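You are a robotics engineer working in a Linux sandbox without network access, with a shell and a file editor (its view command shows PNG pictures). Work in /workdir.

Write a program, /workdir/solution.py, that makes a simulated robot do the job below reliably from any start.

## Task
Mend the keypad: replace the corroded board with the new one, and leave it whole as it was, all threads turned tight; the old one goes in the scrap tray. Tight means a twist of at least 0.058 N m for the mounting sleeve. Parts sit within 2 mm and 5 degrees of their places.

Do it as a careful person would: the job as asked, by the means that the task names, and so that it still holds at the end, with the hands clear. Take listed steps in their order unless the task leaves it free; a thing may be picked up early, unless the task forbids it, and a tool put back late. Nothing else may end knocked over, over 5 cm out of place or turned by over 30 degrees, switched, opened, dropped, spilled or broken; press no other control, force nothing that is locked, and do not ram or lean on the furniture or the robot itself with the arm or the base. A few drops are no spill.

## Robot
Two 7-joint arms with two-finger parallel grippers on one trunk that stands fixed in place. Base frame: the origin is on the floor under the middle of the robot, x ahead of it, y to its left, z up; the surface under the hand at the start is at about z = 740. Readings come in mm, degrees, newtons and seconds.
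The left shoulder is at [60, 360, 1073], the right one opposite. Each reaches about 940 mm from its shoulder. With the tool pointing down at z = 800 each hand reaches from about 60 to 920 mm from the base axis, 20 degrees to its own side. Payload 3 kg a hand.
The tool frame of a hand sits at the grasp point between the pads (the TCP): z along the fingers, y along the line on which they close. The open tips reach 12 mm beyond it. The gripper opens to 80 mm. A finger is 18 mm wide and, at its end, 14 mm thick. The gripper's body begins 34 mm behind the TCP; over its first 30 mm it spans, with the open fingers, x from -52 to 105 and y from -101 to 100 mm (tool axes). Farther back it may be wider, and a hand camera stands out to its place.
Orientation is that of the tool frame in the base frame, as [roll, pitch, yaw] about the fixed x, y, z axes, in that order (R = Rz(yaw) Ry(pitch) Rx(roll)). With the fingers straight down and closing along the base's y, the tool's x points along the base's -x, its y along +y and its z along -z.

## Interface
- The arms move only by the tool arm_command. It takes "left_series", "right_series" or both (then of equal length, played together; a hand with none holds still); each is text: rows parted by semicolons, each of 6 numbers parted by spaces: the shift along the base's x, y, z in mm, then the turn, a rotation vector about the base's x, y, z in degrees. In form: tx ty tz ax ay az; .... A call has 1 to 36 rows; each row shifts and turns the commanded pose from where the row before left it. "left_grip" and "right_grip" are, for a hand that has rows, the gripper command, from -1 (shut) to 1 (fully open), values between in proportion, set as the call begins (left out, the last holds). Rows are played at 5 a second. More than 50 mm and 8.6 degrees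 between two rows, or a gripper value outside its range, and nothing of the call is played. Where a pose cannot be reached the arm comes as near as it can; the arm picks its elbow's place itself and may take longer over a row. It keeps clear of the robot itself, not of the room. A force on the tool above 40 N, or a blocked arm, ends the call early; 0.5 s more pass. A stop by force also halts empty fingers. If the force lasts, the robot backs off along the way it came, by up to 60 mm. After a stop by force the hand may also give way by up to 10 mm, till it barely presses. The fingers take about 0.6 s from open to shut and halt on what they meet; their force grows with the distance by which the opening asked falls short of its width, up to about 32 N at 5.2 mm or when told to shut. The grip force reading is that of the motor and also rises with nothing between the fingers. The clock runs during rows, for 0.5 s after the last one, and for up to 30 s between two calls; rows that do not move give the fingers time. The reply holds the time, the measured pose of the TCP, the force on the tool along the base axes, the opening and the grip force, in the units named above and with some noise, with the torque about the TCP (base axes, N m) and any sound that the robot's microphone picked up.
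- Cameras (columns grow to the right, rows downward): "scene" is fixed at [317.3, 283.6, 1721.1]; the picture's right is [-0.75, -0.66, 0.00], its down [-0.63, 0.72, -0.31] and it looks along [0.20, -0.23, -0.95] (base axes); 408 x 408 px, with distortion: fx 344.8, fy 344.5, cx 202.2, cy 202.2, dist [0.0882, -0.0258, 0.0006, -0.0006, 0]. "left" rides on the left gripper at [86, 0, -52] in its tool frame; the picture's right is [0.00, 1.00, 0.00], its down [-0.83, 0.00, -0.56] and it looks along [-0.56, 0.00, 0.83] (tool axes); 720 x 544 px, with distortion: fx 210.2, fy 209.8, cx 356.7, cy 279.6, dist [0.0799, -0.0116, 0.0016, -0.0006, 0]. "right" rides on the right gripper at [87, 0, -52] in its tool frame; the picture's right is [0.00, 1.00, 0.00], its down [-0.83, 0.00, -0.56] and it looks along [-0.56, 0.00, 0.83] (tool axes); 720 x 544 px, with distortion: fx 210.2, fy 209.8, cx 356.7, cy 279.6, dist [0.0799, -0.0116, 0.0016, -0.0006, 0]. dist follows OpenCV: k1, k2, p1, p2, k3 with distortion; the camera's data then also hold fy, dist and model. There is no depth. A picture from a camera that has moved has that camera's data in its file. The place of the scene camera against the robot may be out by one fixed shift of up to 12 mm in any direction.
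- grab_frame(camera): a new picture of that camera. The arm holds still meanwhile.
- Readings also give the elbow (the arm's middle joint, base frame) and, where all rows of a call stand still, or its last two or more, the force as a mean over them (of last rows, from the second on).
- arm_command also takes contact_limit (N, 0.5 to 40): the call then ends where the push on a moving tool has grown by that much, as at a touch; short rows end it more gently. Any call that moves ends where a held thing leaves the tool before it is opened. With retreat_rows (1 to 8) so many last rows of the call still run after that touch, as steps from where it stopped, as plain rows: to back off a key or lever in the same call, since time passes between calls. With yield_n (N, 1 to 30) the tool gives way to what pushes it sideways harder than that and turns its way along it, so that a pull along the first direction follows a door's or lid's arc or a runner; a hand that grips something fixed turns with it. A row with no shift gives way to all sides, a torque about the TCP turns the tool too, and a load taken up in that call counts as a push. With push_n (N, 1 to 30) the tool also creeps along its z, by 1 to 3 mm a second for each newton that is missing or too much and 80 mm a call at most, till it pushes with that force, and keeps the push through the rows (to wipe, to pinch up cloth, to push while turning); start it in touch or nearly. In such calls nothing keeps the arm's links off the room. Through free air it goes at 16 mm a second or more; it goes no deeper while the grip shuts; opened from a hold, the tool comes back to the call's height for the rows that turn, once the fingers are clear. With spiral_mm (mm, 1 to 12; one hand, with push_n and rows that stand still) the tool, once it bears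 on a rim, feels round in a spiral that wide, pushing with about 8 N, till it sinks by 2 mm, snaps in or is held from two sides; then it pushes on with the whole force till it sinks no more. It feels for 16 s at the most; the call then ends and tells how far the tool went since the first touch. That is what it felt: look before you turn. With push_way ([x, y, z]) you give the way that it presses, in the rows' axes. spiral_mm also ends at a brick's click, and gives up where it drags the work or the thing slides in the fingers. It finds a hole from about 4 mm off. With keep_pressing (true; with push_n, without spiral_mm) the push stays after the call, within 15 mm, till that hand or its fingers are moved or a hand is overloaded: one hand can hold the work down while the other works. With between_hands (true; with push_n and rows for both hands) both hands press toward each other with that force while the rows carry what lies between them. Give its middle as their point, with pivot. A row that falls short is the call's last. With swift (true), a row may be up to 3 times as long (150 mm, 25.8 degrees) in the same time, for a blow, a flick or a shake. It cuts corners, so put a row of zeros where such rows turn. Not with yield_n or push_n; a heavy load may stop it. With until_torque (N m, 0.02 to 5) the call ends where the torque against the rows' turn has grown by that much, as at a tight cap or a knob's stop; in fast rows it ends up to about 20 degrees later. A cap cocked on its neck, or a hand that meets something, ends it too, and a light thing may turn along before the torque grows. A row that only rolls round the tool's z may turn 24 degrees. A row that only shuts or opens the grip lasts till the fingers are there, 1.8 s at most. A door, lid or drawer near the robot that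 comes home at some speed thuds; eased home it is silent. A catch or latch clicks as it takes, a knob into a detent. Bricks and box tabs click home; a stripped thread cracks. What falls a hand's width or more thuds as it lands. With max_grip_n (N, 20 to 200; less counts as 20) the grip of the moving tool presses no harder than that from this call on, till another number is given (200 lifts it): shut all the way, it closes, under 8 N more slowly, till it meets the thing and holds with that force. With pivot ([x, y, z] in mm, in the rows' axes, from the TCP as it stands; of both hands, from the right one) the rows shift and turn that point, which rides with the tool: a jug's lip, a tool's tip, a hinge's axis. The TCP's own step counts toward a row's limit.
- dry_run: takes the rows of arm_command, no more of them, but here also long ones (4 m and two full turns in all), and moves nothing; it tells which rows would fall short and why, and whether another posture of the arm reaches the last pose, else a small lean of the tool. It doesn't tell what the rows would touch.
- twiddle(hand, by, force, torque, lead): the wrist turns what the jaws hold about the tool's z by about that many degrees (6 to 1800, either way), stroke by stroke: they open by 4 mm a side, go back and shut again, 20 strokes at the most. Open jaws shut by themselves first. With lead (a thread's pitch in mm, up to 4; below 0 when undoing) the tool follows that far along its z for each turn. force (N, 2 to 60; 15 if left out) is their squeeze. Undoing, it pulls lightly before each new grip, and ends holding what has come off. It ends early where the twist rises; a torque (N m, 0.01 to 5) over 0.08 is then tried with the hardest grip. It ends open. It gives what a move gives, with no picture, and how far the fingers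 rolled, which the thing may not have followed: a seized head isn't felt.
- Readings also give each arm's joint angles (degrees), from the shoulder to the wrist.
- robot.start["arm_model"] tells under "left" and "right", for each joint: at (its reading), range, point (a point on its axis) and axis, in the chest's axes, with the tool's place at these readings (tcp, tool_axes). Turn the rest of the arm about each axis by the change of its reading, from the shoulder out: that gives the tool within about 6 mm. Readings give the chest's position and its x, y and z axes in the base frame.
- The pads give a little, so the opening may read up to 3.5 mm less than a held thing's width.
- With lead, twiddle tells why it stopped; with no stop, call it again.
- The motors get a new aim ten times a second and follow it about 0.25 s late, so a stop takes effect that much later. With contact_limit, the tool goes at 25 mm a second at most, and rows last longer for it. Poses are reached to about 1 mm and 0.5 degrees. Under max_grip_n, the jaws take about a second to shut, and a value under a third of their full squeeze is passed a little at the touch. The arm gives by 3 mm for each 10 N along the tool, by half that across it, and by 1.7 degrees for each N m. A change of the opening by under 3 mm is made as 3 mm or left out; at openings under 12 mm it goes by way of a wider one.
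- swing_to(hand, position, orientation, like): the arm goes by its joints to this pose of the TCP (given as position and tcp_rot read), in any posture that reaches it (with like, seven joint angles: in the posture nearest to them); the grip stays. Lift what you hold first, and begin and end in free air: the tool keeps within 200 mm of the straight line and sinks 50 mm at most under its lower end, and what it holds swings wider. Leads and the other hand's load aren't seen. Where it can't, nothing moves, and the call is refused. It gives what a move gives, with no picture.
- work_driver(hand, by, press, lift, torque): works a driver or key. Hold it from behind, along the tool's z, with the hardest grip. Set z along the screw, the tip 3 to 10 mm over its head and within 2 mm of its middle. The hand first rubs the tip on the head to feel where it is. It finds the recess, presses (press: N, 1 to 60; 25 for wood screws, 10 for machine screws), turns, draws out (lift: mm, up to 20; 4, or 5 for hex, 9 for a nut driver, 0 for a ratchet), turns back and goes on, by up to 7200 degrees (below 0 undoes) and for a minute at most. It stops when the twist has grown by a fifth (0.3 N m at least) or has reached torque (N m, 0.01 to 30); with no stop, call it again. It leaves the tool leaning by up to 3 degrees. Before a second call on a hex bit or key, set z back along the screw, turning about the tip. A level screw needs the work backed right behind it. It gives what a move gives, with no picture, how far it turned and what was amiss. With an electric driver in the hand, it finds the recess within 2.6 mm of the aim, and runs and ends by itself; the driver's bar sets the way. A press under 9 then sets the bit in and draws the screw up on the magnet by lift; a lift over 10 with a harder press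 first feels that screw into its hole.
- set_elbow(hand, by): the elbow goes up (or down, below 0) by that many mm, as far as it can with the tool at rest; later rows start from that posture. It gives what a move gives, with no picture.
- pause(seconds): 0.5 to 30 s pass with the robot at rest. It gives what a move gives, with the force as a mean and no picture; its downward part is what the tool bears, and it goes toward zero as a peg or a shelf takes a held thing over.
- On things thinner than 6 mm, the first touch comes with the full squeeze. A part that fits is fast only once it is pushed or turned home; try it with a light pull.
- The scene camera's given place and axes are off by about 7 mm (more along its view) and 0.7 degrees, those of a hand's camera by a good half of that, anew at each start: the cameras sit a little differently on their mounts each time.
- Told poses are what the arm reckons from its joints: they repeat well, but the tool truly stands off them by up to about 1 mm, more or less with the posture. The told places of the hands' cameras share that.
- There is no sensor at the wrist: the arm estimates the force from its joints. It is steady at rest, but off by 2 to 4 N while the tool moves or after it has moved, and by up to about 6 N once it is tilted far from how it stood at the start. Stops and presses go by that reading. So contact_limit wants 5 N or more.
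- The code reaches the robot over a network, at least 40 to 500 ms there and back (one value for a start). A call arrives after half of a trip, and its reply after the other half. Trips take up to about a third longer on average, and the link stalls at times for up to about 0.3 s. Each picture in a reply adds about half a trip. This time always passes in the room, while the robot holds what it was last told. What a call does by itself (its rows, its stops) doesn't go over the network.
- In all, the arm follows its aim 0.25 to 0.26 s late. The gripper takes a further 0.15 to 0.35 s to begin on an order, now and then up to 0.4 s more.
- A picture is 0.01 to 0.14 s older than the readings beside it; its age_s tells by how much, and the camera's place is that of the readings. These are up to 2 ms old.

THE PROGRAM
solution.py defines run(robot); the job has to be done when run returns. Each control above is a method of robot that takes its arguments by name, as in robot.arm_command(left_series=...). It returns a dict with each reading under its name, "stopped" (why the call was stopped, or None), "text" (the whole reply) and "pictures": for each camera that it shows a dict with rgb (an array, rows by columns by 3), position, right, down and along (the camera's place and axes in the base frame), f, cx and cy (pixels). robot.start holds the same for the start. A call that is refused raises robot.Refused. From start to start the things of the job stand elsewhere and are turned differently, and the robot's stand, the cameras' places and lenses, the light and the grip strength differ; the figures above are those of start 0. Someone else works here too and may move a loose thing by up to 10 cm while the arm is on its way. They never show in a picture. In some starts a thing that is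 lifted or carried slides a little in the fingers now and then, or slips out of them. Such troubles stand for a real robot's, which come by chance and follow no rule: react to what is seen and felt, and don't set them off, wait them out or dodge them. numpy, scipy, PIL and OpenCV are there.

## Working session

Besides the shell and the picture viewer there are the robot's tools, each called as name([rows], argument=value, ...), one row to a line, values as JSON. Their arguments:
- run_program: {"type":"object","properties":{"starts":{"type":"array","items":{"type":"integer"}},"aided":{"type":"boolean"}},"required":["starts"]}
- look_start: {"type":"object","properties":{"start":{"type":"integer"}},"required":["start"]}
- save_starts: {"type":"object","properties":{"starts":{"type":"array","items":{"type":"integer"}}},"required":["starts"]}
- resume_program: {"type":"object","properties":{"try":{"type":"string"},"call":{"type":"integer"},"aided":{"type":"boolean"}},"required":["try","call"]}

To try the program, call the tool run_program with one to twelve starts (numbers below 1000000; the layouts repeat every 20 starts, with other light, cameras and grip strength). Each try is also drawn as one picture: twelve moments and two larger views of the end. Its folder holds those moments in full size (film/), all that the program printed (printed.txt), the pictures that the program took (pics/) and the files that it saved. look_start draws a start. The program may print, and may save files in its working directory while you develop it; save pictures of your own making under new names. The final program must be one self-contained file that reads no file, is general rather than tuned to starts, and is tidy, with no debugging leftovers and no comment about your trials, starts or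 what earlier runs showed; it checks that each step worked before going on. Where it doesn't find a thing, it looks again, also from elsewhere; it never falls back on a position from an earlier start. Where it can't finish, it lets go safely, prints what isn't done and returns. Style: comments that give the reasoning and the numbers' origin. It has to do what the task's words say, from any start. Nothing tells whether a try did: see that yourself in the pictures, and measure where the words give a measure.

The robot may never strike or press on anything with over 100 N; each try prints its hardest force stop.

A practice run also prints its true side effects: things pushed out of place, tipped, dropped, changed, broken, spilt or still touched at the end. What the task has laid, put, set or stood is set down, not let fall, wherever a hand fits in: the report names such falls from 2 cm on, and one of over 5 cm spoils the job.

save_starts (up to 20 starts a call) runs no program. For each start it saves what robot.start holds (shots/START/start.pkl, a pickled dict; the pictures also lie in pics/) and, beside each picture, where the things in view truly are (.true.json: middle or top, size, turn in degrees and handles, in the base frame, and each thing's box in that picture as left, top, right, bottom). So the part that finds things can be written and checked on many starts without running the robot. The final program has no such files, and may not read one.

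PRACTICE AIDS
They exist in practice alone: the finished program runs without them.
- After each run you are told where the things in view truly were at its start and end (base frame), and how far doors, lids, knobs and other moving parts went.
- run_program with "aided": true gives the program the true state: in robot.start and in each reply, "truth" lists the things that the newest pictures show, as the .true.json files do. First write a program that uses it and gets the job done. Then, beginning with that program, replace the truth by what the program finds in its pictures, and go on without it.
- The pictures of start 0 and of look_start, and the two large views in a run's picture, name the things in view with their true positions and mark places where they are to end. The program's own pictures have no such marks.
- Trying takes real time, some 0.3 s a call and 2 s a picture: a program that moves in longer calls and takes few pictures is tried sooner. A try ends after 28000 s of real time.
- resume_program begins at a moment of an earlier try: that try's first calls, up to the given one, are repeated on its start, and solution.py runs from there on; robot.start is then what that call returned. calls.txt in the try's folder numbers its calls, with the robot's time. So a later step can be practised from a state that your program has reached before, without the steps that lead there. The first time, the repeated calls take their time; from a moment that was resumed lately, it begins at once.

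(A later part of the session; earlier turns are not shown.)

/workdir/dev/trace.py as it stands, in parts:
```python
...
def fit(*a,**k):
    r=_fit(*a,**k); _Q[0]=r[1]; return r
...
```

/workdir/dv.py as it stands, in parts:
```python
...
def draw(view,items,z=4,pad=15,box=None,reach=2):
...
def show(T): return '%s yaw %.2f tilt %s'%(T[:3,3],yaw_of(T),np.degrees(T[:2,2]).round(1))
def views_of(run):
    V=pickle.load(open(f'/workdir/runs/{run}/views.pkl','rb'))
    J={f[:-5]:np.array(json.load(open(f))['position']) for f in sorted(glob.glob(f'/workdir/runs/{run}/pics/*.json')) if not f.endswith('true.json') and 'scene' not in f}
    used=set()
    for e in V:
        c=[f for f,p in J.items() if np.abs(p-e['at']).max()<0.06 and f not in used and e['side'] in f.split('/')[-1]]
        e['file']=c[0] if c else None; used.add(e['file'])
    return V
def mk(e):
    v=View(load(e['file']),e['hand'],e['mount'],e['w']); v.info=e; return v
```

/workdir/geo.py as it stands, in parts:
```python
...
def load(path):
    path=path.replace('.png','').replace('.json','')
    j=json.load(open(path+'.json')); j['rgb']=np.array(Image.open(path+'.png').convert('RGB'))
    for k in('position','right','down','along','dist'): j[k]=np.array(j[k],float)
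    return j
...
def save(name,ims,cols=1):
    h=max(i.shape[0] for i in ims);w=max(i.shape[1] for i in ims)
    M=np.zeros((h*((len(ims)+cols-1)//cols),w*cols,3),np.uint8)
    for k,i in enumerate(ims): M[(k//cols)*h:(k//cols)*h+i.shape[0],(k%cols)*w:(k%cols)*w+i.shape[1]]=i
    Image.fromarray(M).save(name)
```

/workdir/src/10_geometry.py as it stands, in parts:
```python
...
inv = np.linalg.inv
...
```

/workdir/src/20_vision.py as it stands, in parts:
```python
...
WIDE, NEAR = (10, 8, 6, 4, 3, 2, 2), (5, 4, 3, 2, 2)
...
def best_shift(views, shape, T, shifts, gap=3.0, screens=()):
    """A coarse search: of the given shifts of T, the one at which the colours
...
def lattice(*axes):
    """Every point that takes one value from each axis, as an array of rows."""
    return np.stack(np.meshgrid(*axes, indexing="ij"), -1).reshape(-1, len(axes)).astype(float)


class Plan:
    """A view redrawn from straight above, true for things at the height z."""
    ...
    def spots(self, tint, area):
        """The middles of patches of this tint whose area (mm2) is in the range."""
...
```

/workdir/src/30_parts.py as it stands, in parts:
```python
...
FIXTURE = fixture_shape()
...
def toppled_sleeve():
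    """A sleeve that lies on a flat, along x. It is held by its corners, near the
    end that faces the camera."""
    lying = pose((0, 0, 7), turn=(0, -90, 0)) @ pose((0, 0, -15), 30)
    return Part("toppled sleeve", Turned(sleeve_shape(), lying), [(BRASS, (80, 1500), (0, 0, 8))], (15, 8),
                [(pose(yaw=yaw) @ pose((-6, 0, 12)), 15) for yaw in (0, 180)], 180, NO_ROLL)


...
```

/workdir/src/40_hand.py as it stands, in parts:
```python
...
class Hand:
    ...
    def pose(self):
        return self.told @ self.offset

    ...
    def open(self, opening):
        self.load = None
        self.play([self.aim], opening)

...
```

```bash
cd /workdir && cat src/50_job.py
```

```text
# ---------------------------------------------------------------- the job

TRAVEL = 88.0   # an empty hand's height over the bench: its tips clear the sleeves by 16 mm
CARRY = 44.0    # a carried part's: 14 mm over a parked sleeve, and no far way to fall
TIGHT = 0.15    # N m; the task asks for 0.058, and the wrist's reading is coarse
SPARE = 12.0    # how far a carried part keeps above the studs, in case it slides



def hand_points(opening):
    """Points on the outside of a hand: the fingertips and, set 3 mm lower for
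    safety, its body, the camera and its bracket."""
    across = opening / 2 + np.linspace(0, 14, 5)
    return np.vstack([lattice(np.linspace(-9, 9, 5), np.r_[across, -across], [-12, -4, 4]),
                      lattice(np.linspace(-31, 31, 7), np.linspace(-101, 101, 21), [31]),
                      lattice((-104, -86), (-20, 0, 20), [37]), [(52, 0, 31)]])


class Job:
    def __init__(self, robot):
        self.left, self.right = Hand(robot, "left"), Hand(robot, "right")
        self.panel, self.tray = shut_panel(), tray()
        self.sleeves = {side: sleeve(side) for side in STUDS}
        self.plate, self.retainer, self.toppled = plate(), retainer(), toppled_sleeve()
        self.new = board("new board", GREEN, (145, 30, (0.25, 1), (15, 200)))
        self.old = board("corroded board", EITHER, (52, 16, (0.3, 1), (25, 150)))
        self.working = None     # the hand that is over the work
        self.held = None        # the pose in that hand of the part that it holds

    @property
    def bench(self):
        return self.panel.pose[2, 3]

    def over(self, x, y, z, yaw=0.0):
        return self.panel.pose @ pose((x, y, z), yaw)

    def other(self, hand):
        return self.left if hand is self.right else self.right

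    def seated(self, part, seat):
        return np.linalg.norm((part.pose - self.panel.pose @ seat)[:3, 3]) < 6

    # ------------------------------------------------------------ getting about

    def travel(self, hand, T, opening=None):
        """Takes an empty hand up, across and down to T."""
        if self.working not in (None, hand):
            self.rest(self.working)
        self.working = hand
        high = self.bench + TRAVEL
        if apart(hand.aim, T) < 25 and np.linalg.norm(turn_between(hand.aim, T)) < 20:
            high = min(high, hand.aim[2, 3])
        if hand.aim[2, 3] < high - 1:   # the fingers may still be round something
            hand.move(at_height(hand.aim, high))
        if (hand.move(at_height(T, max(T[2, 3], high)), opening=opening)
                or T[2, 3] < high and hand.move(T, pace=5, contact_limit=12)):
            raise Mishap("the hand was stopped on its way")

    def rest(self, hand):
        """Out of the other hand's way, beside the panel."""
        self.working = None
        self.travel(hand, self.over(-130, 400 * hand.sign, 150))
        self.working = None

    def flying(self, part, T):
        """T at the height at which the part is carried there."""
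        studs = apply(inv(T) @ self.panel.pose, [(0, y, 0) for y in STUDS.values()])
        gap = np.linalg.norm(np.maximum(np.abs(studs[:, :2]) - part.half, 0), axis=1).min()
        return at_height(T, self.bench + max(CARRY, STUD_TOP + SPARE - 0.6 * max(gap - 12, 0)))

    def carry(self, hand, part, T):
        """Takes the held part across to T."""
        there = self.flying(part, T) @ inv(self.held)
        here = self.flying(part, levelled(hand.aim @ self.held)) @ inv(self.held)
        across = [self.flying(part, S @ self.held) @ inv(self.held) for S in hand.path(here, there, 12)]
        if hand.move(here, *across, T @ inv(self.held), pace=15):
            raise Mishap("it was stopped on its way")

    def clearance(self, T, opening, part):
        """How far a hand at T stays from all that is known but the part."""
        points = apply(T, hand_points(opening))
        others = [(other.shape, other.pose) for other in (self.tray, self.plate, *self.sleeves.values())
                  if other is not part and other.pose is not None]
        return min(points[:, 2].min() - self.bench + 2,
                   *(shape.clearance(apply(inv(S), points)) for shape, S in [(FIXTURE, self.panel.pose)] + others))

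    # ------------------------------------------------------------ finding things

    def survey(self):
        """Finds the panel, and calibrates each camera over its own sleeve."""
        for hand in (self.left, self.right):
            lookout = pose((420, 240 * hand.sign, BENCH + 240))
            hand.move(at_height(lookout, max(hand.place[2], BENCH + 270)), lookout, opening=80)
            for shift in (0, -40, -80):     # dark things behind the pads can mislead
                if shift:
                    hand.move(pose((shift, 0, 0)) @ lookout)
                if hand.find_pads():
                    break
        for x, y in ((420, 240), (360, 120), (480, 120), (420, 360)):
            self.left.move(pose((x, y, BENCH + 240)))
            found = search([self.left.look()], self.panel, [BENCH], np.arange(-45, 46, 3))
            if found and found[0][1] > 0.5:
                break
        else:
            raise Trouble("the panel is not to be seen")
        self.panel.pose = found[0][0]
        self.working = self.right
        for hand in (self.left, self.right):
            self.calibrate(hand)
        for part, seat in ((self.plate, PLATE_SEAT), (self.retainer, RETAINER_SEAT), (self.old, BOARD_SEAT),
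                           *((self.sleeves[side], SLEEVE_SEATS[side]) for side in STUDS)):
            part.pose = self.panel.pose @ seat

    def calibrate(self, hand):
        for x in (-60, -90, -30):
            self.travel(hand, self.over(x, STUDS[hand.side] / 2, 130))
            found = search([hand.look()], self.panel, [self.bench], yaw_of(self.panel.pose) + np.arange(-3, 4))
            if not found or found[0][1] < 0.5:
                continue
            self.panel.pose, views = found[0][0], []
            for yaw, opening in ((-120, 80), (-30, 50), (60, 26)):
                hand.move(self.over(0, STUDS[hand.side], 100, yaw * hand.sign), opening=opening)
                views.append(hand.look())
            T = hand.calibrate(views, self.panel.shape, self.panel.pose)
            if T is not None:
                self.panel.pose = T
                return
        raise Trouble(f"the {hand.side} camera cannot be calibrated")

    def track_panel(self, view, shape, screens=()):
        """The panel has 2 mm of play in its fixture, and each arm errs in its own
        way, so it is measured afresh from wherever a hand is about to work."""
        T, share = fit([view], shape, self.panel.pose, (0.7, 0.7, 3, 30, 30, 2), (8, 6) + NEAR, screens)
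        good = share > 0.5 and apart(T, self.panel.pose) < 6 and abs(T[2, 3] - self.bench) < 3
        if good:
            self.panel.pose = levelled(T)
        return good

    def recognise(self, view, part, T, screens=()):
        """The part's pose if it is within a few millimetres of T, else None."""
        level, small = T[2, 3], max(part.half) < 20
        screens = [*screens, (FIXTURE, self.panel.pose)] if small else screens
        T, share = fit([view], part.shape, T, part.give, WIDE, screens)
        if tilt_of(T) < (8 if small else 2):    # within the fit's own scatter
            if small and abs(T[2, 3] - level) < 3:
                # A sleeve is too small to show its distance to better than 1 mm.
                sight = apply(T, part.cues[0][2]) - view.eye
                T = pose(sight * (level - T[2, 3]) / sight[2]) @ T
            T, share = fit([view], part.shape, levelled(T), LEVEL, NEAR, screens)
        return T if share > 0.55 else None

    def seek(self, part, hand, near):
        """Looks for the part from above the pose near, then from all round; each
        time in two views, since one does not tell how far off a thing is."""
        x, y, _ = apply(inv(self.panel.pose), near[:3, 3])
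        other = self.other(hand)
        lookouts = [(hand, min(x, 40) - 20, y, 140), (hand, -150, y, 210),
                    (hand, -20, 280 * hand.sign, 210), (hand, -130, 0, 210), (hand, 50, y, 150),
                    (other, -130, 250 * other.sign, 210), (hand, -150, 380 * hand.sign, 210)]
        forms, twins, part.pose = [part], [], None
        if part in self.sleeves.values():
            forms.append(self.toppled)
            twins = [twin.pose for twin in self.sleeves.values() if twin.pose is not None]
        for looker, x, y, z in lookouts:
            stands = [self.over(x, y + side, z) for side in (-40, 40)]
            if not all(looker.reaches(T) for T in stands):
                continue
            views = []
            for T in stands:
                self.travel(looker, T, 80)
                views.append(looker.look())
            found = [(share, T, form) for form in forms
                     for T, share in search(views, form, self.bench + np.array([0, 14, 28, 40]),
                                            screens=[(FIXTURE, self.panel.pose)])
                     if share > 0.6 and -4 < T[2, 3] - self.bench < 60 and tilt_of(T) < 60
                     and all(apart(T, twin) > 12 for twin in twins)]
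            if found:
                _, T, form = max(found, key=lambda item: item[0])
                form.pose = T
                if form is self.toppled:
                    self.stand_up(hand, part)
                return
        raise Trouble(f"the {part.name} is not to be found")

    def reserve(self, hand, part, x, y):
        """Finds the part a spot on the bare bench before the panel, near (x, y)."""
        if part.spot is not None:
            return
        taken = [other.outline(T) for other in (self.panel, *self.sleeves.values(), self.plate, self.retainer)
                 for T in (other.pose, other.spot) if other is not part and T is not None]
        places = lattice(np.arange(BENCH_EDGE + 20 + part.half[0], -60, 5), np.arange(-350, 400, 5), [0])
        spots = [self.over(*p) for p in sorted(places, key=lambda p: np.hypot(p[0] - x, p[1] - y))]
        # 10 mm to spare; a sleeve needs more, being narrower than the fingers.
        half = np.maximum(np.add(part.half, 10), (22, 30))
        for look_y in (y, 200 * hand.sign):
            self.travel(hand, self.over(-130, look_y, 200), 80)
            room = Plan(hand.look(), self.bench).room(taken)
            part.spot = next((T for T in spots if hand.reaches(T) and room(T, half)), None)
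            if part.spot is not None:
                return
        raise Trouble(f"there is no room for the {part.name}")

    # ------------------------------------------------------------ handling parts

    def choose_grasp(self, hand, part, goal):
        """A hand and a grasp that the wrist allows at both ends: the given hand if
        it can, clear of all else, upright, and turned least, away from the leaflet."""
        grasps = list(part.grasps)
        if tilt_of(part.pose) > 10:     # the pads can take a leaning part somewhat askew
            grasps += [(raised(grasp, 2.5) @ pose(turn=(0, pitch, 0)), width)
                       for grasp, width in part.grasps for pitch in (15, -15)]

        def cost(choice):
            arm, grasp, width = choice
            ends = [part.pose @ grasp] + ([] if part.period == 60 else [goal @ grasp])
            if not all(arm.reaches(T) for T in ends):
                return np.inf
            turns = sum((yaw_of(T) / 90) ** 2 + max(abs(arm.winding(T)) - 100, 0) / 50 + (tilt_of(T) / 20) ** 2
                        for T in ends)
            tight = max(2 - self.clearance(ends[0], width + 6, part), 0)
            return 30 * (arm is not hand) + turns + 8 * min(tight, 2) + tight + 10 * (grasp is part.tried)
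        best = min(((arm, *grasp) for arm in (self.left, self.right) for grasp in grasps), key=cost)
        if cost(best) == np.inf:
            raise Trouble(f"the {part.name} is out of reach")
        return best

    def approach(self, hand, part, goal):
        """Brings a hand just over the part, which may have been moved since it was
        last seen, and returns that hand with its grasp."""
        for _ in range(4):
            hand, grasp, width = self.choose_grasp(hand, part, goal)
            self.travel(hand, part.pose @ raised(grasp, 28), width + 6)
            T = self.recognise(hand.look(), part, part.pose)
            if T is None:
                raise Lost("it is not where it was")
            near = apart(T, part.pose) < 5 and np.linalg.norm(turn_between(T, part.pose)) < 8
            part.pose = T
            if near:
                return hand, grasp, width
        raise Mishap("it does not lie still")

    def grip(self, hand, part, grasp, width):
        hand.settle(part.pose @ raised(grasp, 13))
        up = part.pose[:3, 2]
        if hand.feel(-13 * up, 7):
            if (hand.place - (part.pose @ grasp)[:3, 3]) @ up > 2.5:
                part.tried = grasp
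                raise Mishap("the fingers met something")
            hand.move(pose(0.7 * up) @ hand.aim, free=False)
        hand.shut()
        if abs(hand.opening - width) > 2.2:
            part.tried = grasp
            raise Mishap("the fingers did not close on its handle")
        hand.load = width
        # Closing centres the handle between the pads and squares it to them.
        off = (inv(hand.pose) @ part.pose @ grasp)[:3, 3]
        self.held = pose((off[0], 0, off[2])) @ inv(grasp)

    def check_hold(self, hand, part):
        """Looks where the part is in the hand now. It may have slid down or tipped
        between the pads, and a sleeve may be held by its corners."""
        view, fits = hand.look(), []
        for pitch, drop, yaw in product((0, 10, -10, 22, -22), (0, 5, 10), (0, 30, 15, -15)[:4 if part.period == 60 else 1]):
            guess = raised(pose(turn=(0, pitch, 0)) @ self.held, -drop) @ pose(yaw=yaw)

            def terms(x):
                return [(view, part.shape, view.hand @ moved(x) @ guess)]
            x = adjust(terms, (0.5, 1.5, 0.5, 1.5, 0.4, 1.0), WIDE)
            # So near the camera, edges are blurred and glare hides some of them.
            match = Match(*terms(x)[0], 3)
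            share = (match.hits() + match.hits(1.8)) / 2 / max(25, match.count)
            fits.append((share + 0.05 * (not fits), moved(x) @ guess))
            if share > 0.75:
                break
        share, held = max(fits, key=lambda item: item[0])
        if share < 0.5:
            raise Mishap("it has shifted in the fingers")
        self.held = held
        return view

    def fetch(self, hand, part, goal):
        """Picks the part up, straight to the height at which it is carried."""
        hand, grasp, width = self.approach(hand, part, goal)
        if part is self.retainer and self.seated(part, RETAINER_SEAT):
            self.unclip(grasp, width)
        else:
            self.grip(hand, part, grasp, width)
            if any(self.seated(part, seat) for seat in SLEEVE_SEATS.values()):
                self.unscrew(hand, part)
        start = hand.aim
        rise = max(self.flying(part, start @ self.held)[2, 3] - (start @ self.held)[2, 3], 5)
        if hand.feel((0, 0, min(rise, 18)), 15):
            self.put_back(hand, start, "it sticks")
        hand.move(raised(start, rise), pace=15)
        self.check_hold(hand, part)
        return hand

    def put_back(self, hand, T, why):
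        """Gives up a part that does not come away, leaving it where it was."""
        hand.move(T, pace=2, free=False)
        self.let_go(hand)
        raise Mishap(why)

    def aimed(self, part, goal):
        """The goal; for a sleeve, turned so that the hand ends at yaw 0."""
        return pose(goal[:3, 3], yaw_of(self.held)) if part.period == 60 else goal

    def set_down(self, hand, part, goal):
        goal = self.aimed(part, goal)
        self.carry(hand, part, raised(goal, 16))
        self.check_hold(hand, part)
        hand.move(raised(goal, 7) @ inv(self.held))
        if not hand.feel((0, 0, -14)):
            raise Mishap("it finds nothing to stand on")
        part.pose = pose((*(hand.pose @ self.held)[:2, 3], goal[2, 3]), yaw_of(goal))
        self.let_go(hand)
        self.confirm(hand, part, 8)

    def let_go(self, hand):
        """Opens no wider than the housing has room for, and draws the fingers out."""
        if hand.squeeze > 5:
            hand.open(hand.opening + 7)
        hand.move(raised(hand.aim, 28), pace=15)

    def insert(self, hand, part, seat, top, landmarks):
        """Lowers the part to its seat over pins or studs whose tips are at the height top."""
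        lead = top - seat[2, 3]
        self.carry(hand, part, raised(self.aimed(part, self.panel.pose @ seat), lead + SPARE))
        for _ in range(4):
            view = self.check_hold(hand, part)
            if landmarks is not None:
                self.track_panel(view, landmarks, [(part.shape, view.hand @ self.held)])
            goal = self.aimed(part, self.panel.pose @ seat) @ inv(self.held)
            hand.settle(raised(goal, lead + 3))
            hand.feel((0, 0, -lead - 7))
            if hand.place[2] - goal[2, 3] > 3:
                hand.play([hand.aim] * 5, push_n=6, spiral_mm=3, push_way=[0, 0, -1])
            if hand.place[2] - goal[2, 3] < 3:
                part.pose = self.aimed(part, self.panel.pose @ seat)
                return
            hand.move(at_height(hand.aim, goal[2, 3] + lead + SPARE), pace=8)
        raise Mishap("it does not go on")

    def confirm(self, hand, part, within):
        """Looks whether the part lies where it was left."""
        goal = part.pose
        part.pose = T = self.recognise(hand.look(), part, goal)
        if T is None or apart(T, goal) > within or abs(T[2, 3] - goal[2, 3]) > 3 or tilt_of(T) > 3:
            raise Mishap("it does not lie where it should")

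    def stand_up(self, hand, part):
        """Takes the toppled sleeve by one end and stands it on the back plate. Only
        there, with its body beyond the plate's edge, can the hand lie over so far."""
        lying = self.toppled
        hand, grasp, width = self.approach(hand, lying, self.over(-100, 0, 0, -90 * hand.sign))
        self.grip(hand, lying, grasp, width)
        hand.move(raised(hand.aim, 10), at_height(hand.aim, self.bench + 75), pace=15)
        foot = self.over(-14, 65 if hand is self.left else -60, SLEEVE_SEAT)
        T = foot @ pose(yaw=180) @ pose(turn=(0, 80, 0)) @ pose((-21, 0, 5))
        above = raised(pose(T[:3, 3], 180), 45)
        if hand.move(above, raised(T, 45), raised(T, 10), pace=15) or not hand.feel((0, 0, -20)):
            raise Mishap("it finds nothing to stand on")
        hand.open(hand.opening + 12)
        hand.move(raised(hand.aim, 45), above, pace=15)
        self.seek(part, hand, foot)

    def put_aside(self, hand, part):
        """Empties the hand after a mishap; what it holds goes on the bench."""
        if hand.load:
            part.pose = None
            with suppress(Mishap):
                self.carry(hand, part, raised(self.aimed(part, part.spot), 25))
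        if hand.load:
            with suppress(Lost):
                hand.feel((0, 0, self.bench + 8 - hand.place[2]))
        self.let_go(hand)

    def park(self, hand, part, x, y):
        """Lays a part on the bench, unless it has come to lie at its spot already."""
        self.reserve(hand, part, x, y)
        if np.linalg.norm((part.pose - part.spot)[:3, 3]) > 10 or tilt_of(part.pose) > 3:
            self.set_down(self.fetch(hand, part, part.spot), part, part.spot)

    def mount(self, hand, part, seat, top, landmarks):
        hand = self.fetch(hand, part, self.panel.pose @ seat)
        hand.sounds = ""
        self.insert(hand, part, seat, top, landmarks)
        if part is self.retainer:
            self.clip(hand)
        self.let_go(hand)
        self.confirm(hand, part, 2.5)

    # ------------------------------------------------------------ the retainer's push fit

    def unclip(self, grasp, width):
        """The retainer holds on harder than the housing weighs, so the left hand
        presses on both rims while the right one pulls. It stands as near as the
        hands' brackets allow, leaning away, and presses a little toward the
        fixture's end, whose friction helps."""
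        left, right = self.left, self.right
        lean = pose(turn=(-20, 0, 0)) @ pose(yaw=-90)
        try:
            left.move(self.over(0, 160, 110) @ lean, self.over(0, 48, 58) @ lean, opening=56, pace=25)
            if not left.feel((0, 0, -22)):
                raise Mishap("the housing's rim is not where it should be")
            way = self.panel.pose[:3, :3] @ (0, -0.42, -0.91)
            left.play([left.aim] * 8, push_n=30, push_way=way.round(3).tolist(), keep_pressing=True)
            seen = self.recognise(right.look(), self.retainer, self.retainer.pose)
            self.retainer.pose = self.retainer.pose if seen is None else seen
            self.grip(right, self.retainer, grasp, width)
            start, low = right.aim, right.place[2]
            for _ in range(14):
                if right.move(raised(right.aim, 1.5), free=False) or right.place[2] > low + 3:
                    break
            # The arm lags its aim by 1 mm for each 2 N: a loose retainer follows
            # closely, the whole housing only under some 20 N.
            if right.place[2] < low + 3 or (right.aim[2, 3] - start[2, 3]) - (right.place[2] - low) > 4:
                self.put_back(right, start, "it does not come off")
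        finally:
            left.move(left.pose @ pose((0, 0, 25)), self.over(0, 160, 110) @ lean,
                      self.over(-130, 400, 150), pace=25)

    def clip(self, hand):
        """Presses the retainer home in steps of about 2 N, until it snaps in. Its
        tab is near one end, so the hand also tips a little toward the other."""
        tip = pose(turn=0.3 * self.panel.pose[:3, 0])[:3, :3]
        for _ in range(20):
            if "snap" in hand.sounds or np.linalg.norm(hand.force) > 35:    # the robot stops at 40 N
                break
            T = raised(hand.aim, -1.0)
            T[:3, :3] = tip @ T[:3, :3]
            hand.move(T, free=False)
        hand.move(hand.pose, free=False)
        if "snap" not in hand.sounds:
            self.let_go(hand)
            raise Mishap("it does not snap home")

    # ------------------------------------------------------------ threads

    def unscrew(self, hand, part):
        """Ends with the sleeve in the hand, off its thread."""
        hand.load = None
        for _ in range(4):
            if "come off" in hand.twiddle(-1800, force=60)[1]:
                break
        else:
            raise Mishap("it does not come off its thread")
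        hand.shut()
        hand.load, self.held = 14, inv(part.grasps[2][0])
        # The panel is so light that a sleeve which still held would lift it unfelt.
        start = hand.aim
        hand.move(raised(start, 2), free=False)
        view = hand.look()
        screens = [(part.shape, view.hand @ self.held)]
        T, share = max((fit([view], CLOSED, raised(self.panel.pose, z), LOOSE, WIDE, screens) for z in (0, 6)),
                       key=lambda item: item[1])
        foot = apply(inv(self.panel.pose), part.pose[:3, 3])
        if share > 0.5 and apply(T, foot)[2] > part.pose[2, 3] + 3.5:
            self.put_back(hand, raised(start, -4), "the panel comes along")

    def screw(self, hand):
        part, seat = self.sleeves[hand.side], SLEEVE_SEATS[hand.side]
        self.mount(hand, part, raised(seat, THREAD), STUD_TOP, CLOSED)
        hand, grasp, width = self.approach(hand, part, part.pose)
        self.grip(hand, part, grasp, width)
        hand.load, turned = None, 0
        for _ in range(6):
            by, why = hand.twiddle(1800, force=20, torque=TIGHT)
            turned += by
            if "torque" in why and by < 15:
                break
        else:
            raise Mishap("it does not get tight")
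        if turned < 360 * (THREAD / PITCH - 1.5):
            raise Mishap("it jams before it is home")
        self.let_go(hand)
        part.pose = pose((*part.pose[:2, 3], self.bench + SLEEVE_SEAT), yaw_of(hand.aim))
        self.confirm(hand, part, 4)

    # ------------------------------------------------------------ the steps

    def look_at_housing(self, hand, y):
        for x, z in ((0, 66), (-20, 100), (20, 130)):
            self.travel(hand, self.over(x, y, z), 60)
            if self.track_panel(hand.look(), housing_shape()):
                return
        raise Trouble("the housing does not lie in its fixture")

    def remove_retainer(self):
        self.look_at_housing(self.right, -70)
        self.park(self.right, self.retainer, -185, 0)

    def scrap_old_board(self):
        old, tray = self.old, self.tray
        self.reserve(self.left, old, -190, -100)
        self.seek(tray, self.left, self.over(0, 290, 0))
        goal = pose((*tray.pose[:2, 3], self.bench + TRAY_FLOOR), wrap(yaw_of(tray.pose), 180))
        hand = self.fetch(self.left, old, goal)
        self.carry(hand, old, self.flying(old, goal))
        view = self.check_hold(hand, old)
        if self.recognise(view, tray, tray.pose, [(old.shape, view.hand @ self.held)]) is None:
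            raise Mishap("the scrap tray is no longer there")
        self.set_down(hand, old, goal)

    def fit_new_board(self):
        self.reserve(self.right, self.new, -190, -100)
        self.look_at_housing(self.right, -70)
        if self.new.pose is None:
            self.seek(self.new, self.right, self.over(-70, -250, 0))
        self.mount(self.right, self.new, BOARD_SEAT, PIN_TOP, housing_shape())

    def fit_retainer(self):
        self.mount(self.right, self.retainer, RETAINER_SEAT, PIN_TOP + 3, housing_shape())

    def fit_plate(self):
        self.look_at_housing(self.left, 15)
        self.mount(self.left, self.plate, PLATE_SEAT, STUD_TOP, None)

    def steps(self):
        """Each step's name, the part that it handles, and what does it."""
        left, right, sleeves = self.left, self.right, self.sleeves
        return [("find the panel", self.panel, self.survey),
                ("take off the right sleeve", sleeves["right"], lambda: self.park(right, sleeves["right"], -185, 90)),
                ("take off the left sleeve", sleeves["left"], lambda: self.park(left, sleeves["left"], -185, 160)),
                ("take off the back plate", self.plate, lambda: self.park(left, self.plate, -105, 75)),
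                ("take out the retainer", self.retainer, self.remove_retainer),
                ("put the corroded board in the scrap tray", self.old, self.scrap_old_board),
                ("put in the new board", self.new, self.fit_new_board),
                ("put back the retainer", self.retainer, self.fit_retainer),
                ("put back the back plate", self.plate, self.fit_plate),
                ("screw the left sleeve tight", sleeves["left"], lambda: self.screw(left)),
                ("screw the right sleeve tight", sleeves["right"], lambda: self.screw(right))]

    def attempt(self, part, step):
        """Runs the step, and begins it afresh after a mishap."""
        for again in range(8):
            try:
                if again and self.working:
                    self.put_aside(self.working, part)
                    if part.pose is None:
                        self.seek(part, self.working, self.working.pose)
                return step()
            except (Mishap, self.left.robot.Refused) as mishap:
                print(f"{part.name}: {mishap}")
                if isinstance(mishap, Lost):
                    part.pose = None
        raise Trouble(f"the {part.name} keeps going wrong")


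def run(robot):
    job = Job(robot)
    steps = job.steps()
    for done, (_, part, step) in enumerate(steps):
        try:
            job.attempt(part, step)
        except Exception as trouble:    # whatever it is, the hand must not be left holding
            print(f"Stopped: {trouble}. Not done: " + "; ".join(name for name, _, _ in steps[done:]))
            if job.working:
                with suppress(Trouble, robot.Refused):
                    job.put_aside(job.working, part)
            break
    else:
        print("The keypad is mended.")
    if job.working:
        with suppress(Trouble, robot.Refused):
            job.rest(job.working)
```

```bash
cd /workdir && cat mk.sh dv.py t30.py; for f in dev/log.py dev/trace.py dev/resume.py dev/torture.py dev/x4.py sec.sh; do echo "--- $f"; cat $f; done; ls runs | tail -20; ls runs/019_start0; tail -30 runs/019_start0/printed.txt
```

```text
#!/bin/sh
cd /workdir; cat src/*.py "$@" dev/log.py > solution.py; python -m pyflakes solution.py 2>/dev/null | head; python -c "import ast;ast.parse(open('solution.py').read())"
import glob, json, pickle, os, time, sys
_src=''.join(open(f).read() for f in sorted(glob.glob('/workdir/src/*.py')))
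exec(compile(_src,'solution_src','exec'))
from PIL import Image
from geo import load, save
np.set_printoptions(precision=2,suppress=True,linewidth=160)
class FakeRobot:
    def __init__(s,start): s.start=start; s.next=None
    def grab_frame(s,camera): return dict(pictures={camera:s.next})
def view_of(hand,pic,w):
    hand.robot.next=pic; hand.opening=w; return hand.look()
def draw(view,items,z=4,pad=15,box=None,reach=2):
    ms=[Match(view,it[0],it[1],reach,*it[2:]) for it in items]
    if box is None:
        P=np.vstack([m.pixel for m in ms]) if sum(m.count for m in ms) else np.array([[0,0],[700,500]])
        box=(max(0,int(P[:,0].min())-pad),max(0,int(P[:,1].min())-pad),min(720,int(P[:,0].max())+pad),min(544,int(P[:,1].max())+pad))
    l,t,r,b=box
    im=cv2.resize(np.clip(view.image[t:b,l:r],0,255).astype(np.uint8),None,fx=z,fy=z,interpolation=cv2.INTER_CUBIC)
    for m in ms:
        for p,o,w in zip(m.pixel,m.off,m.weight):
            q=((p-(l,t)+0.5)*z-0.5)
            cv2.circle(im,(int(round(q[0])),int(round(q[1]))),1,(0,255,255) if abs(o)<0.9 and w>0.3 else (255,0,255),-1)
    return im
def ortho(view,T,x0,x1,y0,y1,z,s=6,grid=10,gain=1):
    xs=np.arange(x1,x0,-1/s); ys=np.arange(y1,y0,-1/s)
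    X,Y=np.meshgrid(xs,ys,indexing='ij'); P=apply(T,np.stack([X,Y,np.full(X.shape,z)],-1))
    im=view.sample(view.project(P)); im=np.clip(255*(np.maximum(im,0)/255)**(1/gain),0,255).astype(np.uint8)
    for x in np.arange(np.ceil(x0/grid)*grid,x1,grid):
        r=int(round((x1-x)*s)); cv2.putText(im,'%d'%x,(2,r+4),0,0.4,(255,255,0),1)
        for y in np.arange(np.ceil(y0/grid)*grid,y1,grid): cv2.circle(im,(int(round((y1-y)*s)),r),1,(0,255,255),-1)
    for y in np.arange(np.ceil(y0/grid)*grid,y1,grid):
        k=int(round((y1-y)*s)); cv2.putText(im,'%d'%y,(k-10,12),0,0.4,(255,255,0),1)
    return im
def show(T): return '%s yaw %.2f tilt %s'%(T[:3,3],yaw_of(T),np.degrees(T[:2,2]).round(1))
def views_of(run):
    V=pickle.load(open(f'/workdir/runs/{run}/views.pkl','rb'))
    J={f[:-5]:np.array(json.load(open(f))['position']) for f in sorted(glob.glob(f'/workdir/runs/{run}/pics/*.json')) if not f.endswith('true.json') and 'scene' not in f}
    used=set()
    for e in V:
        c=[f for f,p in J.items() if np.abs(p-e['at']).max()<0.06 and f not in used and e['side'] in f.split('/')[-1]]
        e['file']=c[0] if c else None; used.add(e['file'])
    return V
def mk(e):
    v=View(load(e['file']),e['hand'],e['mount'],e['w']); v.info=e; return v
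from dv import *
run=sys.argv[1]; V=views_of(run); ims=[]
for k in map(int,sys.argv[2:]):
    ims.append(np.clip(mk(V[k]).image,0,255).astype(np.uint8))
ims+=[0*ims[0]]*(len(ims)%2)
Image.fromarray(np.vstack([np.hstack(ims[i:i+2]) for i in range(0,len(ims),2)])).save('tmp_a.png')
--- dev/log.py


# ======== dev logging
import pickle, sys, traceback
np.set_printoptions(precision=2,suppress=True,linewidth=220)
_LOG=open('log.txt','w'); _VIEWS=[]; _TRUTH=[[]]; _N=[0]
def note(*a): print(*a,file=_LOG,flush=True)
def show(T): return '%s y%.2f t%s'%(T[:3,3],yaw_of(T),np.degrees(T[:2,2]).round(1))
def _where(k=2):
    f=sys._getframe(k); names=[]
    while f and len(names)<9:
        n=f.f_code.co_name
        if n not in('play','_call','<module>','_look','run','_run','read','<listcomp>','<genexpr>','<lambda>'): names.append(n)
        if n in('run','_run'): break
        f=f.f_back
    return '<'.join(names[:4])
class _Spy:
    def __init__(s,robot): s._r=robot; s.start=robot.start; s.Refused=robot.Refused; _TRUTH[0]=robot.start.get('truth',[])
    def __getattr__(s,name):
        f=getattr(s._r,name)
        def _call(**kw):
            r=f(**kw); _N[0]+=1
            if name=='grab_frame': s.pic=r['pictures'][kw['camera']]; _TRUTH[0]=r.get('truth',[]); return r
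            if name=='dry_run': note(_N[0],'dry',r['text'][:200]); return r
            side=kw.get('hand') or ('left' if 'left_series' in kw else 'right')
            extra=[l.replace('the force on the tool ','')[:110] for l in r['text'].split('\n') if not l.startswith(('left_','right_','chest','time','left joints','right joints','truth','stops so far'))]
            if 'unclip' in _where(): extra.append(('L',r['left_position'],r['left_wrist_force']))
            rows=kw.get(side+'_series','').count(';')+1
            opt={k:round(v,2) if isinstance(v,float) else v for k,v in kw.items() if not k.endswith('series')}
            note(_N[0],'t%.0f'%r['time'],_where(),side[0],name if name!='arm_command' else 'r%d'%rows,opt or '',r[side+'_position'],'y%.1f'%wrap(r[side+'_tcp_rot'][2]-180),'w',r[side+'_gripper_width'],'g',r[side+'_grasp_force'],'F',r[side+'_wrist_force'],'J',[round(r[side+'_joint angles'][k]) for k in (0,2,6)],extra or '')
            return r
        return _call
_plain_look=Hand.look
def _look(self):
    v=_plain_look(self)
    _VIEWS.append(dict(n=_N[0],tag=_where(),side=self.side,hand=v.hand,mount=self.mount,w=self.opening,at=np.array(self.robot.pic['position']),truth=_TRUTH[0]))
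    pickle.dump(_VIEWS,open('views.pkl','wb')); note(_N[0],'look',len(_VIEWS)-1,_where(),self.side[0])
    return v
Hand.look=_look
def tget(name): return [t for t in _TRUTH[0] if t['name']==name and 'centre' in t]
def tr(*names):
    for t in _TRUTH[0]:
        if 'centre' in t and any(n in t['name'] for n in names): note('    T',t['name'],t['centre'],t['yaw'],t['tilt'])
_run=run
def run(robot):
    try: _run(_Spy(robot))
    except Exception: note(traceback.format_exc()); print(traceback.format_exc()[-160:])
--- dev/trace.py


# ======== dev tracing
_NAMES={'toppled sleeve':'mounting sleeve','left sleeve':'mounting sleeve','right sleeve':'mounting sleeve','back plate':'plate','retainer':'retainer','new board':'new board','corroded board':'corroded','scrap tray':'tray'}
def _truth_near(part,T):
    c=[t for t in _TRUTH[0] if 'centre' in t and _NAMES.get(part.name,'?') in t['name']]
    if not c or T is None: return [(t['centre'],t['yaw'],t['tilt']) for t in c]
    t=min(c,key=lambda t:np.linalg.norm(np.array(t['centre'])-T[:3,3])); return (t['centre'],t['yaw']+90,t['tilt'])
def _trace(name,fmt):
    f=getattr(Job,name)
    def g(self,*a,**k):
        r=f(self,*a,**k); note('   ##',name,fmt(self,r,*a,**k)); return r
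    setattr(Job,name,g)
_sh=lambda T:'None' if T is None else show(T)
_trace('recognise',lambda s,r,view,part,T,*a,**k:'%s exp %s got %s q%.2f T%s'%(part.name,_sh(T),_sh(r),_Q[0],_truth_near(part,T)))
_ch=Job.check_hold
def _check_hold(self,hand,part):
    was=self.held
    try: return _ch(self,hand,part)
    finally:
        t=_truth_near(part,hand.pose@was); true=''
        if isinstance(t,tuple):
            mid={'back plate':7.75,'retainer':5.2}.get(part.name,15 if part.period==60 else 6)
            true='true-est %s yaw %.0f tilt %d'%((inv(hand.pose)[:3,:3]@(t[0]-apply(hand.pose@self.held,(0,0,mid)))).round(1),wrap(t[1]-yaw_of(hand.pose@self.held),part.period),t[2])
        note('   ## hold',part.name,'was',_sh(was),'now',_sh(self.held),true)
Job.check_hold=_check_hold
_trace('track_panel',lambda s,r,*a,**k:'%s %s q%.2f'%(r,_sh(s.panel.pose),_Q[0]))
_search=search
def search(views,part,*a,**k):
    import time; t=time.process_time(); r=_search(views,part,*a,**k); best=[]
    for T,q in r:
        if len(best)<3 and all(np.linalg.norm((T-B)[:3,3])>4 or np.linalg.norm(turn_between(T,B))>15 and part.period>60 for B,_ in best): best.append((T,q))
    note('   ## search',part.name,'%d in %.0fs'%(len(r),time.process_time()-t),' | '.join('%s q%.2f'%(show(T),q) for T,q in best),'T',_truth_near(part,r[0][0] if r else None)); return r
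_trace('reserve',lambda s,r,hand,part,*a:_sh(inv(s.panel.pose)@part.spot))
_trace('calibrate',lambda s,r,hand:'%s %s'%(_sh(s.panel.pose),hand.offset[:2,3]))
_Q=[0]; _fit=fit
def fit(*a,**k):
    r=_fit(*a,**k); _Q[0]=r[1]; return r
_steps=Job.steps
def _logged(self):
    def wrapd(name,part,step):
        def go():
            note('=====',name,_N[0]); 
            robot=self.left.robot; self.left.robot=self.right.robot=None
            r=[self.left.reply,self.right.reply]; self.left.reply=self.right.reply=None
            pickle.dump(_state(self),open('state_%d.pkl'%_N[0],'wb'))
            self.left.robot=self.right.robot=robot; self.left.reply,self.right.reply=r
            return step()
        return name,part,go
    return [wrapd(*s) for s in _steps(self)]
def _state(job):
    return dict(hands={h.side:{k:v for k,v in vars(h).items() if k not in('robot','reply')} for h in(job.left,job.right)},
                parts={p.name:(p.pose,p.spot) for p in(job.panel,job.tray,job.plate,job.retainer,job.new,job.old,*job.sleeves.values())},working=job.working and job.working.side)
Job.steps=_logged
_att=Job.attempt
def _attempt(self,part,step):
    try: return _att(self,part,step)
    except Exception: note(traceback.format_exc()); raise
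Job.attempt=_attempt
--- dev/resume.py


# ======== dev resume
def restore(robot,path):
    st=pickle.load(open(path,'rb')); init=Hand.__init__
    def bare(self,robot,side): vars(self).update(st['hands'][side]); self.robot=robot; self.read(robot.start)
    Hand.__init__=bare; job=Job(robot); Hand.__init__=init
    for p in(job.panel,job.tray,job.plate,job.retainer,job.new,job.old,*job.sleeves.values()): p.pose,p.spot=st['parts'][p.name]
    job.working=st['working'] and getattr(job,st['working'])
    return job
def dry(hand,*stops):
    told=[T@inv(hand.offset) for T in (hand.aim,)+stops]
    rows=[np.r_[B[:3,3]-A[:3,3],turn_between(A,B)] for A,B in zip(told,told[1:])]
    r=hand.robot._r.dry_run(**{hand.side+'_series':'; '.join(' '.join('%.3f'%v for v in row) for row in rows)})
    return r['text']
--- dev/torture.py


# ======== dev: let parts fall in mid-carry
SLIP={}      # part name (last word) -> chance
_rng=[None]; _done=set(); _STEP=['']
_carry=Job.carry
def _slipping_carry(self,hand,part,T):
    if _rng[0] is None: _rng[0]=np.random.default_rng(int(abs(hand.mount[0,3])*1e4)+SEED)
    key=(_STEP[0],part.name); rng=_rng[0]
    if key in _done or part is self.toppled: return _carry(self,hand,part,T)
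    _done.add(key)
    if rng.random()>=SLIP.get(part.name.split()[-1],0): return _carry(self,hand,part,T)
    play=hand.play
    def cut(poses,*a,**k):
        del hand.play
        n=len(poses); at=int(np.clip(n*(FRACTION or rng.random()**1.5*0.9),1,n-2))
        play(poses[:at],*a,**k); w=hand.opening; hand.load=None
        play(poses[at:at+3],w+4); hand.shut(); hand.look()
        note('   ## DROPPED',part.name,'at',apply(inv(self.panel.pose),(poses[at]@self.held)[:3,3]),'->',_truth_near(part,hand.pose))
        print('DROP',part.name)
        raise Lost('dropped')
    hand.play=cut
    return _carry(self,hand,part,T)
Job.carry=_slipping_carry
_att2=Job.attempt
def _attempt2(self,part,step):
    _STEP[0]=id(step); return _att2(self,part,step)
Job.attempt=_attempt2
SEED=0; FRACTION=None
--- dev/x4.py


SLIP={'sleeve':1}; FRACTION=0.6
def run(robot):
    job=restore(robot,'/workdir/runs/014_start0/state_24.pkl')
    for name,part,step in job.steps()[1:3]: job.attempt(part,step)
--- sec.sh
#!/bin/sh
# sec.sh run 'from' 'to' : shortened log section
sed -n "/===== $2/,/===== ${3:-zzzz}/p" /workdir/runs/$1/log.txt | sed -E 's/<(go|g|action|attempt)//g; s/; the commanded pose.*//; s/changed by as much as was asked/touch/; s/stopped in row/stop/; s/ \((left|right) hand\)//; s/, /,/g; s/(left|right)_grip/grip/' | cut -c1-${W:-230}
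014_start6
014_start7
014_start8
014_start9
015_start5
016_start5
017_start20
017_start21
017_start22
017_start23
017_start25
017_start33
017_start34
017_start35
017_start36
017_start37
017_start38
017_start39
018_start0
019_start0
calls.txt
film
film.png
log.txt
pics
printed.txt
solution.py
state_0.pkl
views.pkl
DROP right sleeve
right sleeve: dropped
^^
  File "solution.py", line 998, in choose_grasp
    raise Trouble(f"the {part.name} is out of reach")
<run_path>.Trouble: the toppled sleeve is out of reach
```

```bash
cd /workdir && cat > t31.py <<'E'
from dv import *
V=views_of('019_start0'); views=[mk(V[5]),mk(V[6])]
st=pickle.load(open('runs/019_start0/state_0.pkl','rb')); P=st['parts']['panel'][0]
print([ (t['name'],t['centre'],t['yaw'],t['tilt']) for t in V[5]['truth'] if 'sleeve' in t['name'] and 'centre' in t])
tp=toppled_sleeve()
for lv in (0,14):
    print(lv,[s.round() for s in Plan(views[0],740+lv+8).spots(*tp.cues[0][:2])])
t=[t for t in V[5]['truth'] if 'sleeve' in t['name'] and 'centre' in t and t['centre'][2]<750][0]
ims=[]
for yaw in (90,):
    T=pose((*t['centre'][:2],740),yaw)
    for v in views: ims.append(draw(v,[(tp.shape,T)],z=8,pad=20))
    F,q=fit(views,tp.shape,T,tp.give,WIDE); print(show(F),q)
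    for v in views: ims.append(draw(v,[(tp.shape,F)],z=8,pad=20))
h=max(i.shape[0] for i in ims); w=max(i.shape[1] for i in ims)
ims=[np.pad(i,((0,h-i.shape[0]),(0,w-i.shape[1]),(0,0))) for i in ims]
Image.fromarray(np.vstack([np.hstack(ims[:2]),np.hstack(ims[2:])])).save('tmp_a.png')
E
python t31.py; grep '##' runs/019_start0/log.txt | cut -c1-400
```

```text
[('mounting sleeve', [645.0, 212.0, 784.0], -90.0, 0), ('mounting sleeve', [530.0, 88.0, 747.0], -178.0, 90)]
0 [array([528.,  87., 748.]), array([593.,  99., 748.]), array([861., 682., 748.]), array([917., -64., 748.]), array([ 934., -193.,  748.]), array([ 936., -131.,  748.])]
14 [array([519.,  87., 762.]), array([579.,  98., 762.]), array([830., 638., 762.]), array([879., -53., 762.]), array([ 894., -171.,  762.])]
[528.65  87.04 740.41] yaw 92.87 tilt [ 0.  -1.4] 0.8209123916336986
   ## reserve [-187.   90.    0.] y-0.00 t[-0. -0.]
   ## recognise right sleeve exp [644.67 -32.32 768.93] y0.02 t[ 0. -0.] got [644.89 -32.18 769.11] y2.13 t[0. 0.] q0.81 T([645.0, -32.0, 784.0], 0.0, 0)
   ## hold right sleeve was [  0.    0.  -20.5] y-0.00 t[0. 0.] now [  0.34  -0.11 -20.18] y0.03 t[0.5 0.1] true-est [-0.3  0.9  0.4] yaw 0 tilt 1
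   ## DROPPED right sleeve at [-123.59   14.38   43.98] -> ([530.0, 88.0, 747.0], -88.0, 90)
   ## search right sleeve 20 in 2s [ 907.29 -106.48  737.81] y56.44 t[-3.1  2.7] q0.59 | [ 928.76 -192.6   739.9 ] y45.31 t[-0.  -4.3] q0.56 | [784.21 -27.56 778.78] y45.81 t[ 3.6 -5.9] q0.54 T ([645.0, 212.0, 784.0], 0.0, 0)
   ## search toppled sleeve 63 in 7s [ 832.24 -139.15  779.88] y151.20 t[ 0.6 -0.3] q0.88 | [ 931.43 -193.08  738.18] y173.99 t[ 0. -0.] q0.84 | [ 891.83 -174.17  752.18] y-0.45 t[ 0.5 -0. ] q0.72 T ([530.0, 88.0, 747.0], -88.0, 90)
```

View /workdir/tmp_a.png

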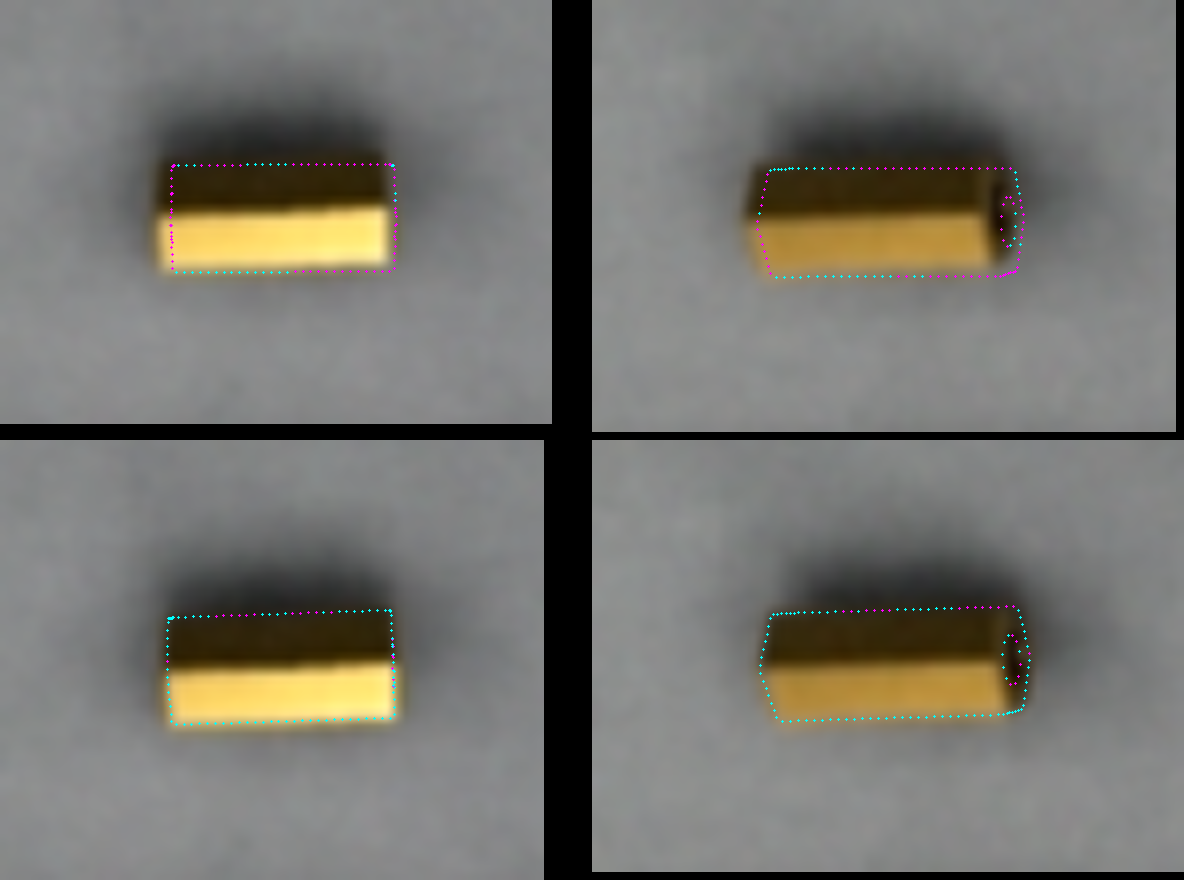

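```bash
cd /workdir && cat >> t31.py <<'E'
steps = np.arange(-12, 12.1, 2.0); shifts = lattice(steps, steps, [0])
spot=Plan(views[0],748).spots(*tp.cues[0][:2])[0]
for yaw in range(0,180,10):
    T=pose(spot,yaw)@inv(pose((0,0,8)))
    s,B=best_shift(views,tp.shape,T,shifts,screens=[(FIXTURE,P)])
    F,q=fit(views,tp.shape,B,tp.give,WIDE,[(FIXTURE,P)])
    print(yaw,'%.1f'%s,show(B),'->',show(F),'%.2f'%q)
E
python t31.py | tail -18
```

```text
0 25.4 [524.  93. 740.] yaw -0.00 tilt [0. 0.] -> [521.63  93.46 735.18] yaw 3.36 tilt [4.8 0.1] 0.31
10 28.0 [524.  93. 740.] yaw 10.00 tilt [0. 0.] -> [521.56  93.35 735.25] yaw 4.09 tilt [10.3  1.3] 0.33
20 29.1 [524.  93. 740.] yaw 20.00 tilt [0. 0.] -> [519.94  92.23 739.69] yaw 11.71 tilt [25.8  7.2] 0.41
30 31.7 [524.  91. 740.] yaw 30.00 tilt [0. 0.] -> [521.17  89.15 740.65] yaw 25.95 tilt [26.5 14. ] 0.35
40 33.4 [524.  91. 740.] yaw 40.00 tilt [0. 0.] -> [525.18  86.65 738.8 ] yaw 68.48 tilt [2.5 3.5] 0.55
50 34.9 [524.  89. 740.] yaw 50.00 tilt [0. 0.] -> [525.46  86.62 738.53] yaw 69.40 tilt [1.4 2.5] 0.58
60 36.4 [524.  87. 740.] yaw 60.00 tilt [0. 0.] -> [524.63  85.94 735.17] yaw 82.88 tilt [1. 3.] 0.67
70 36.7 [526.  89. 740.] yaw 70.00 tilt [0. 0.] -> [524.56  85.82 734.97] yaw 84.94 tilt [0.9 3.9] 0.71
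80 36.6 [526.  87. 740.] yaw 80.00 tilt [0. 0.] -> [524.15  85.66 734.87] yaw 87.73 tilt [0.6 5.5] 0.71
90 37.0 [528.  87. 740.] yaw 90.00 tilt [0. 0.] -> [528.61  87.09 740.47] yaw 93.01 tilt [ 0.  -1.6] 0.81
100 37.1 [526.  87. 740.] yaw 100.00 tilt [0. 0.] -> [522.75  87.21 737.12] yaw 93.08 tilt [ 0.3 -2.5] 0.71
110 36.7 [526.  87. 740.] yaw 110.00 tilt [0. 0.] -> [525.28  86.26 738.38] yaw 112.09 tilt [-0.9  2.4] 0.48
120 36.5 [526.  85. 740.] yaw 120.00 tilt [0. 0.] -> [525.26  86.27 738.59] yaw 112.10 tilt [-1.1  2.3] 0.50
130 35.6 [524.  87. 740.] yaw 130.00 tilt [0. 0.] -> [525.29  86.4  738.88] yaw 111.93 tilt [-0.9  1.5] 0.52
140 33.7 [524.  83. 740.] yaw 140.00 tilt [0. 0.] -> [525.09  86.57 739.  ] yaw 112.83 tilt [-0.2  0.3] 0.50
150 31.5 [524.  83. 740.] yaw 150.00 tilt [0. 0.] -> [522.01  86.62 741.8 ] yaw 124.74 tilt [ 11.7 -10.9] 0.45
160 28.1 [524.  81. 740.] yaw 160.00 tilt [0. 0.] -> [520.72  82.28 743.66] yaw 147.93 tilt [ 25.4 -12.7] 0.41
170 25.3 [524.  93. 740.] yaw 170.00 tilt [0. 0.] -> [524.37  93.49 736.76] yaw 156.98 tilt [27.3 -8.3] 0.39
```

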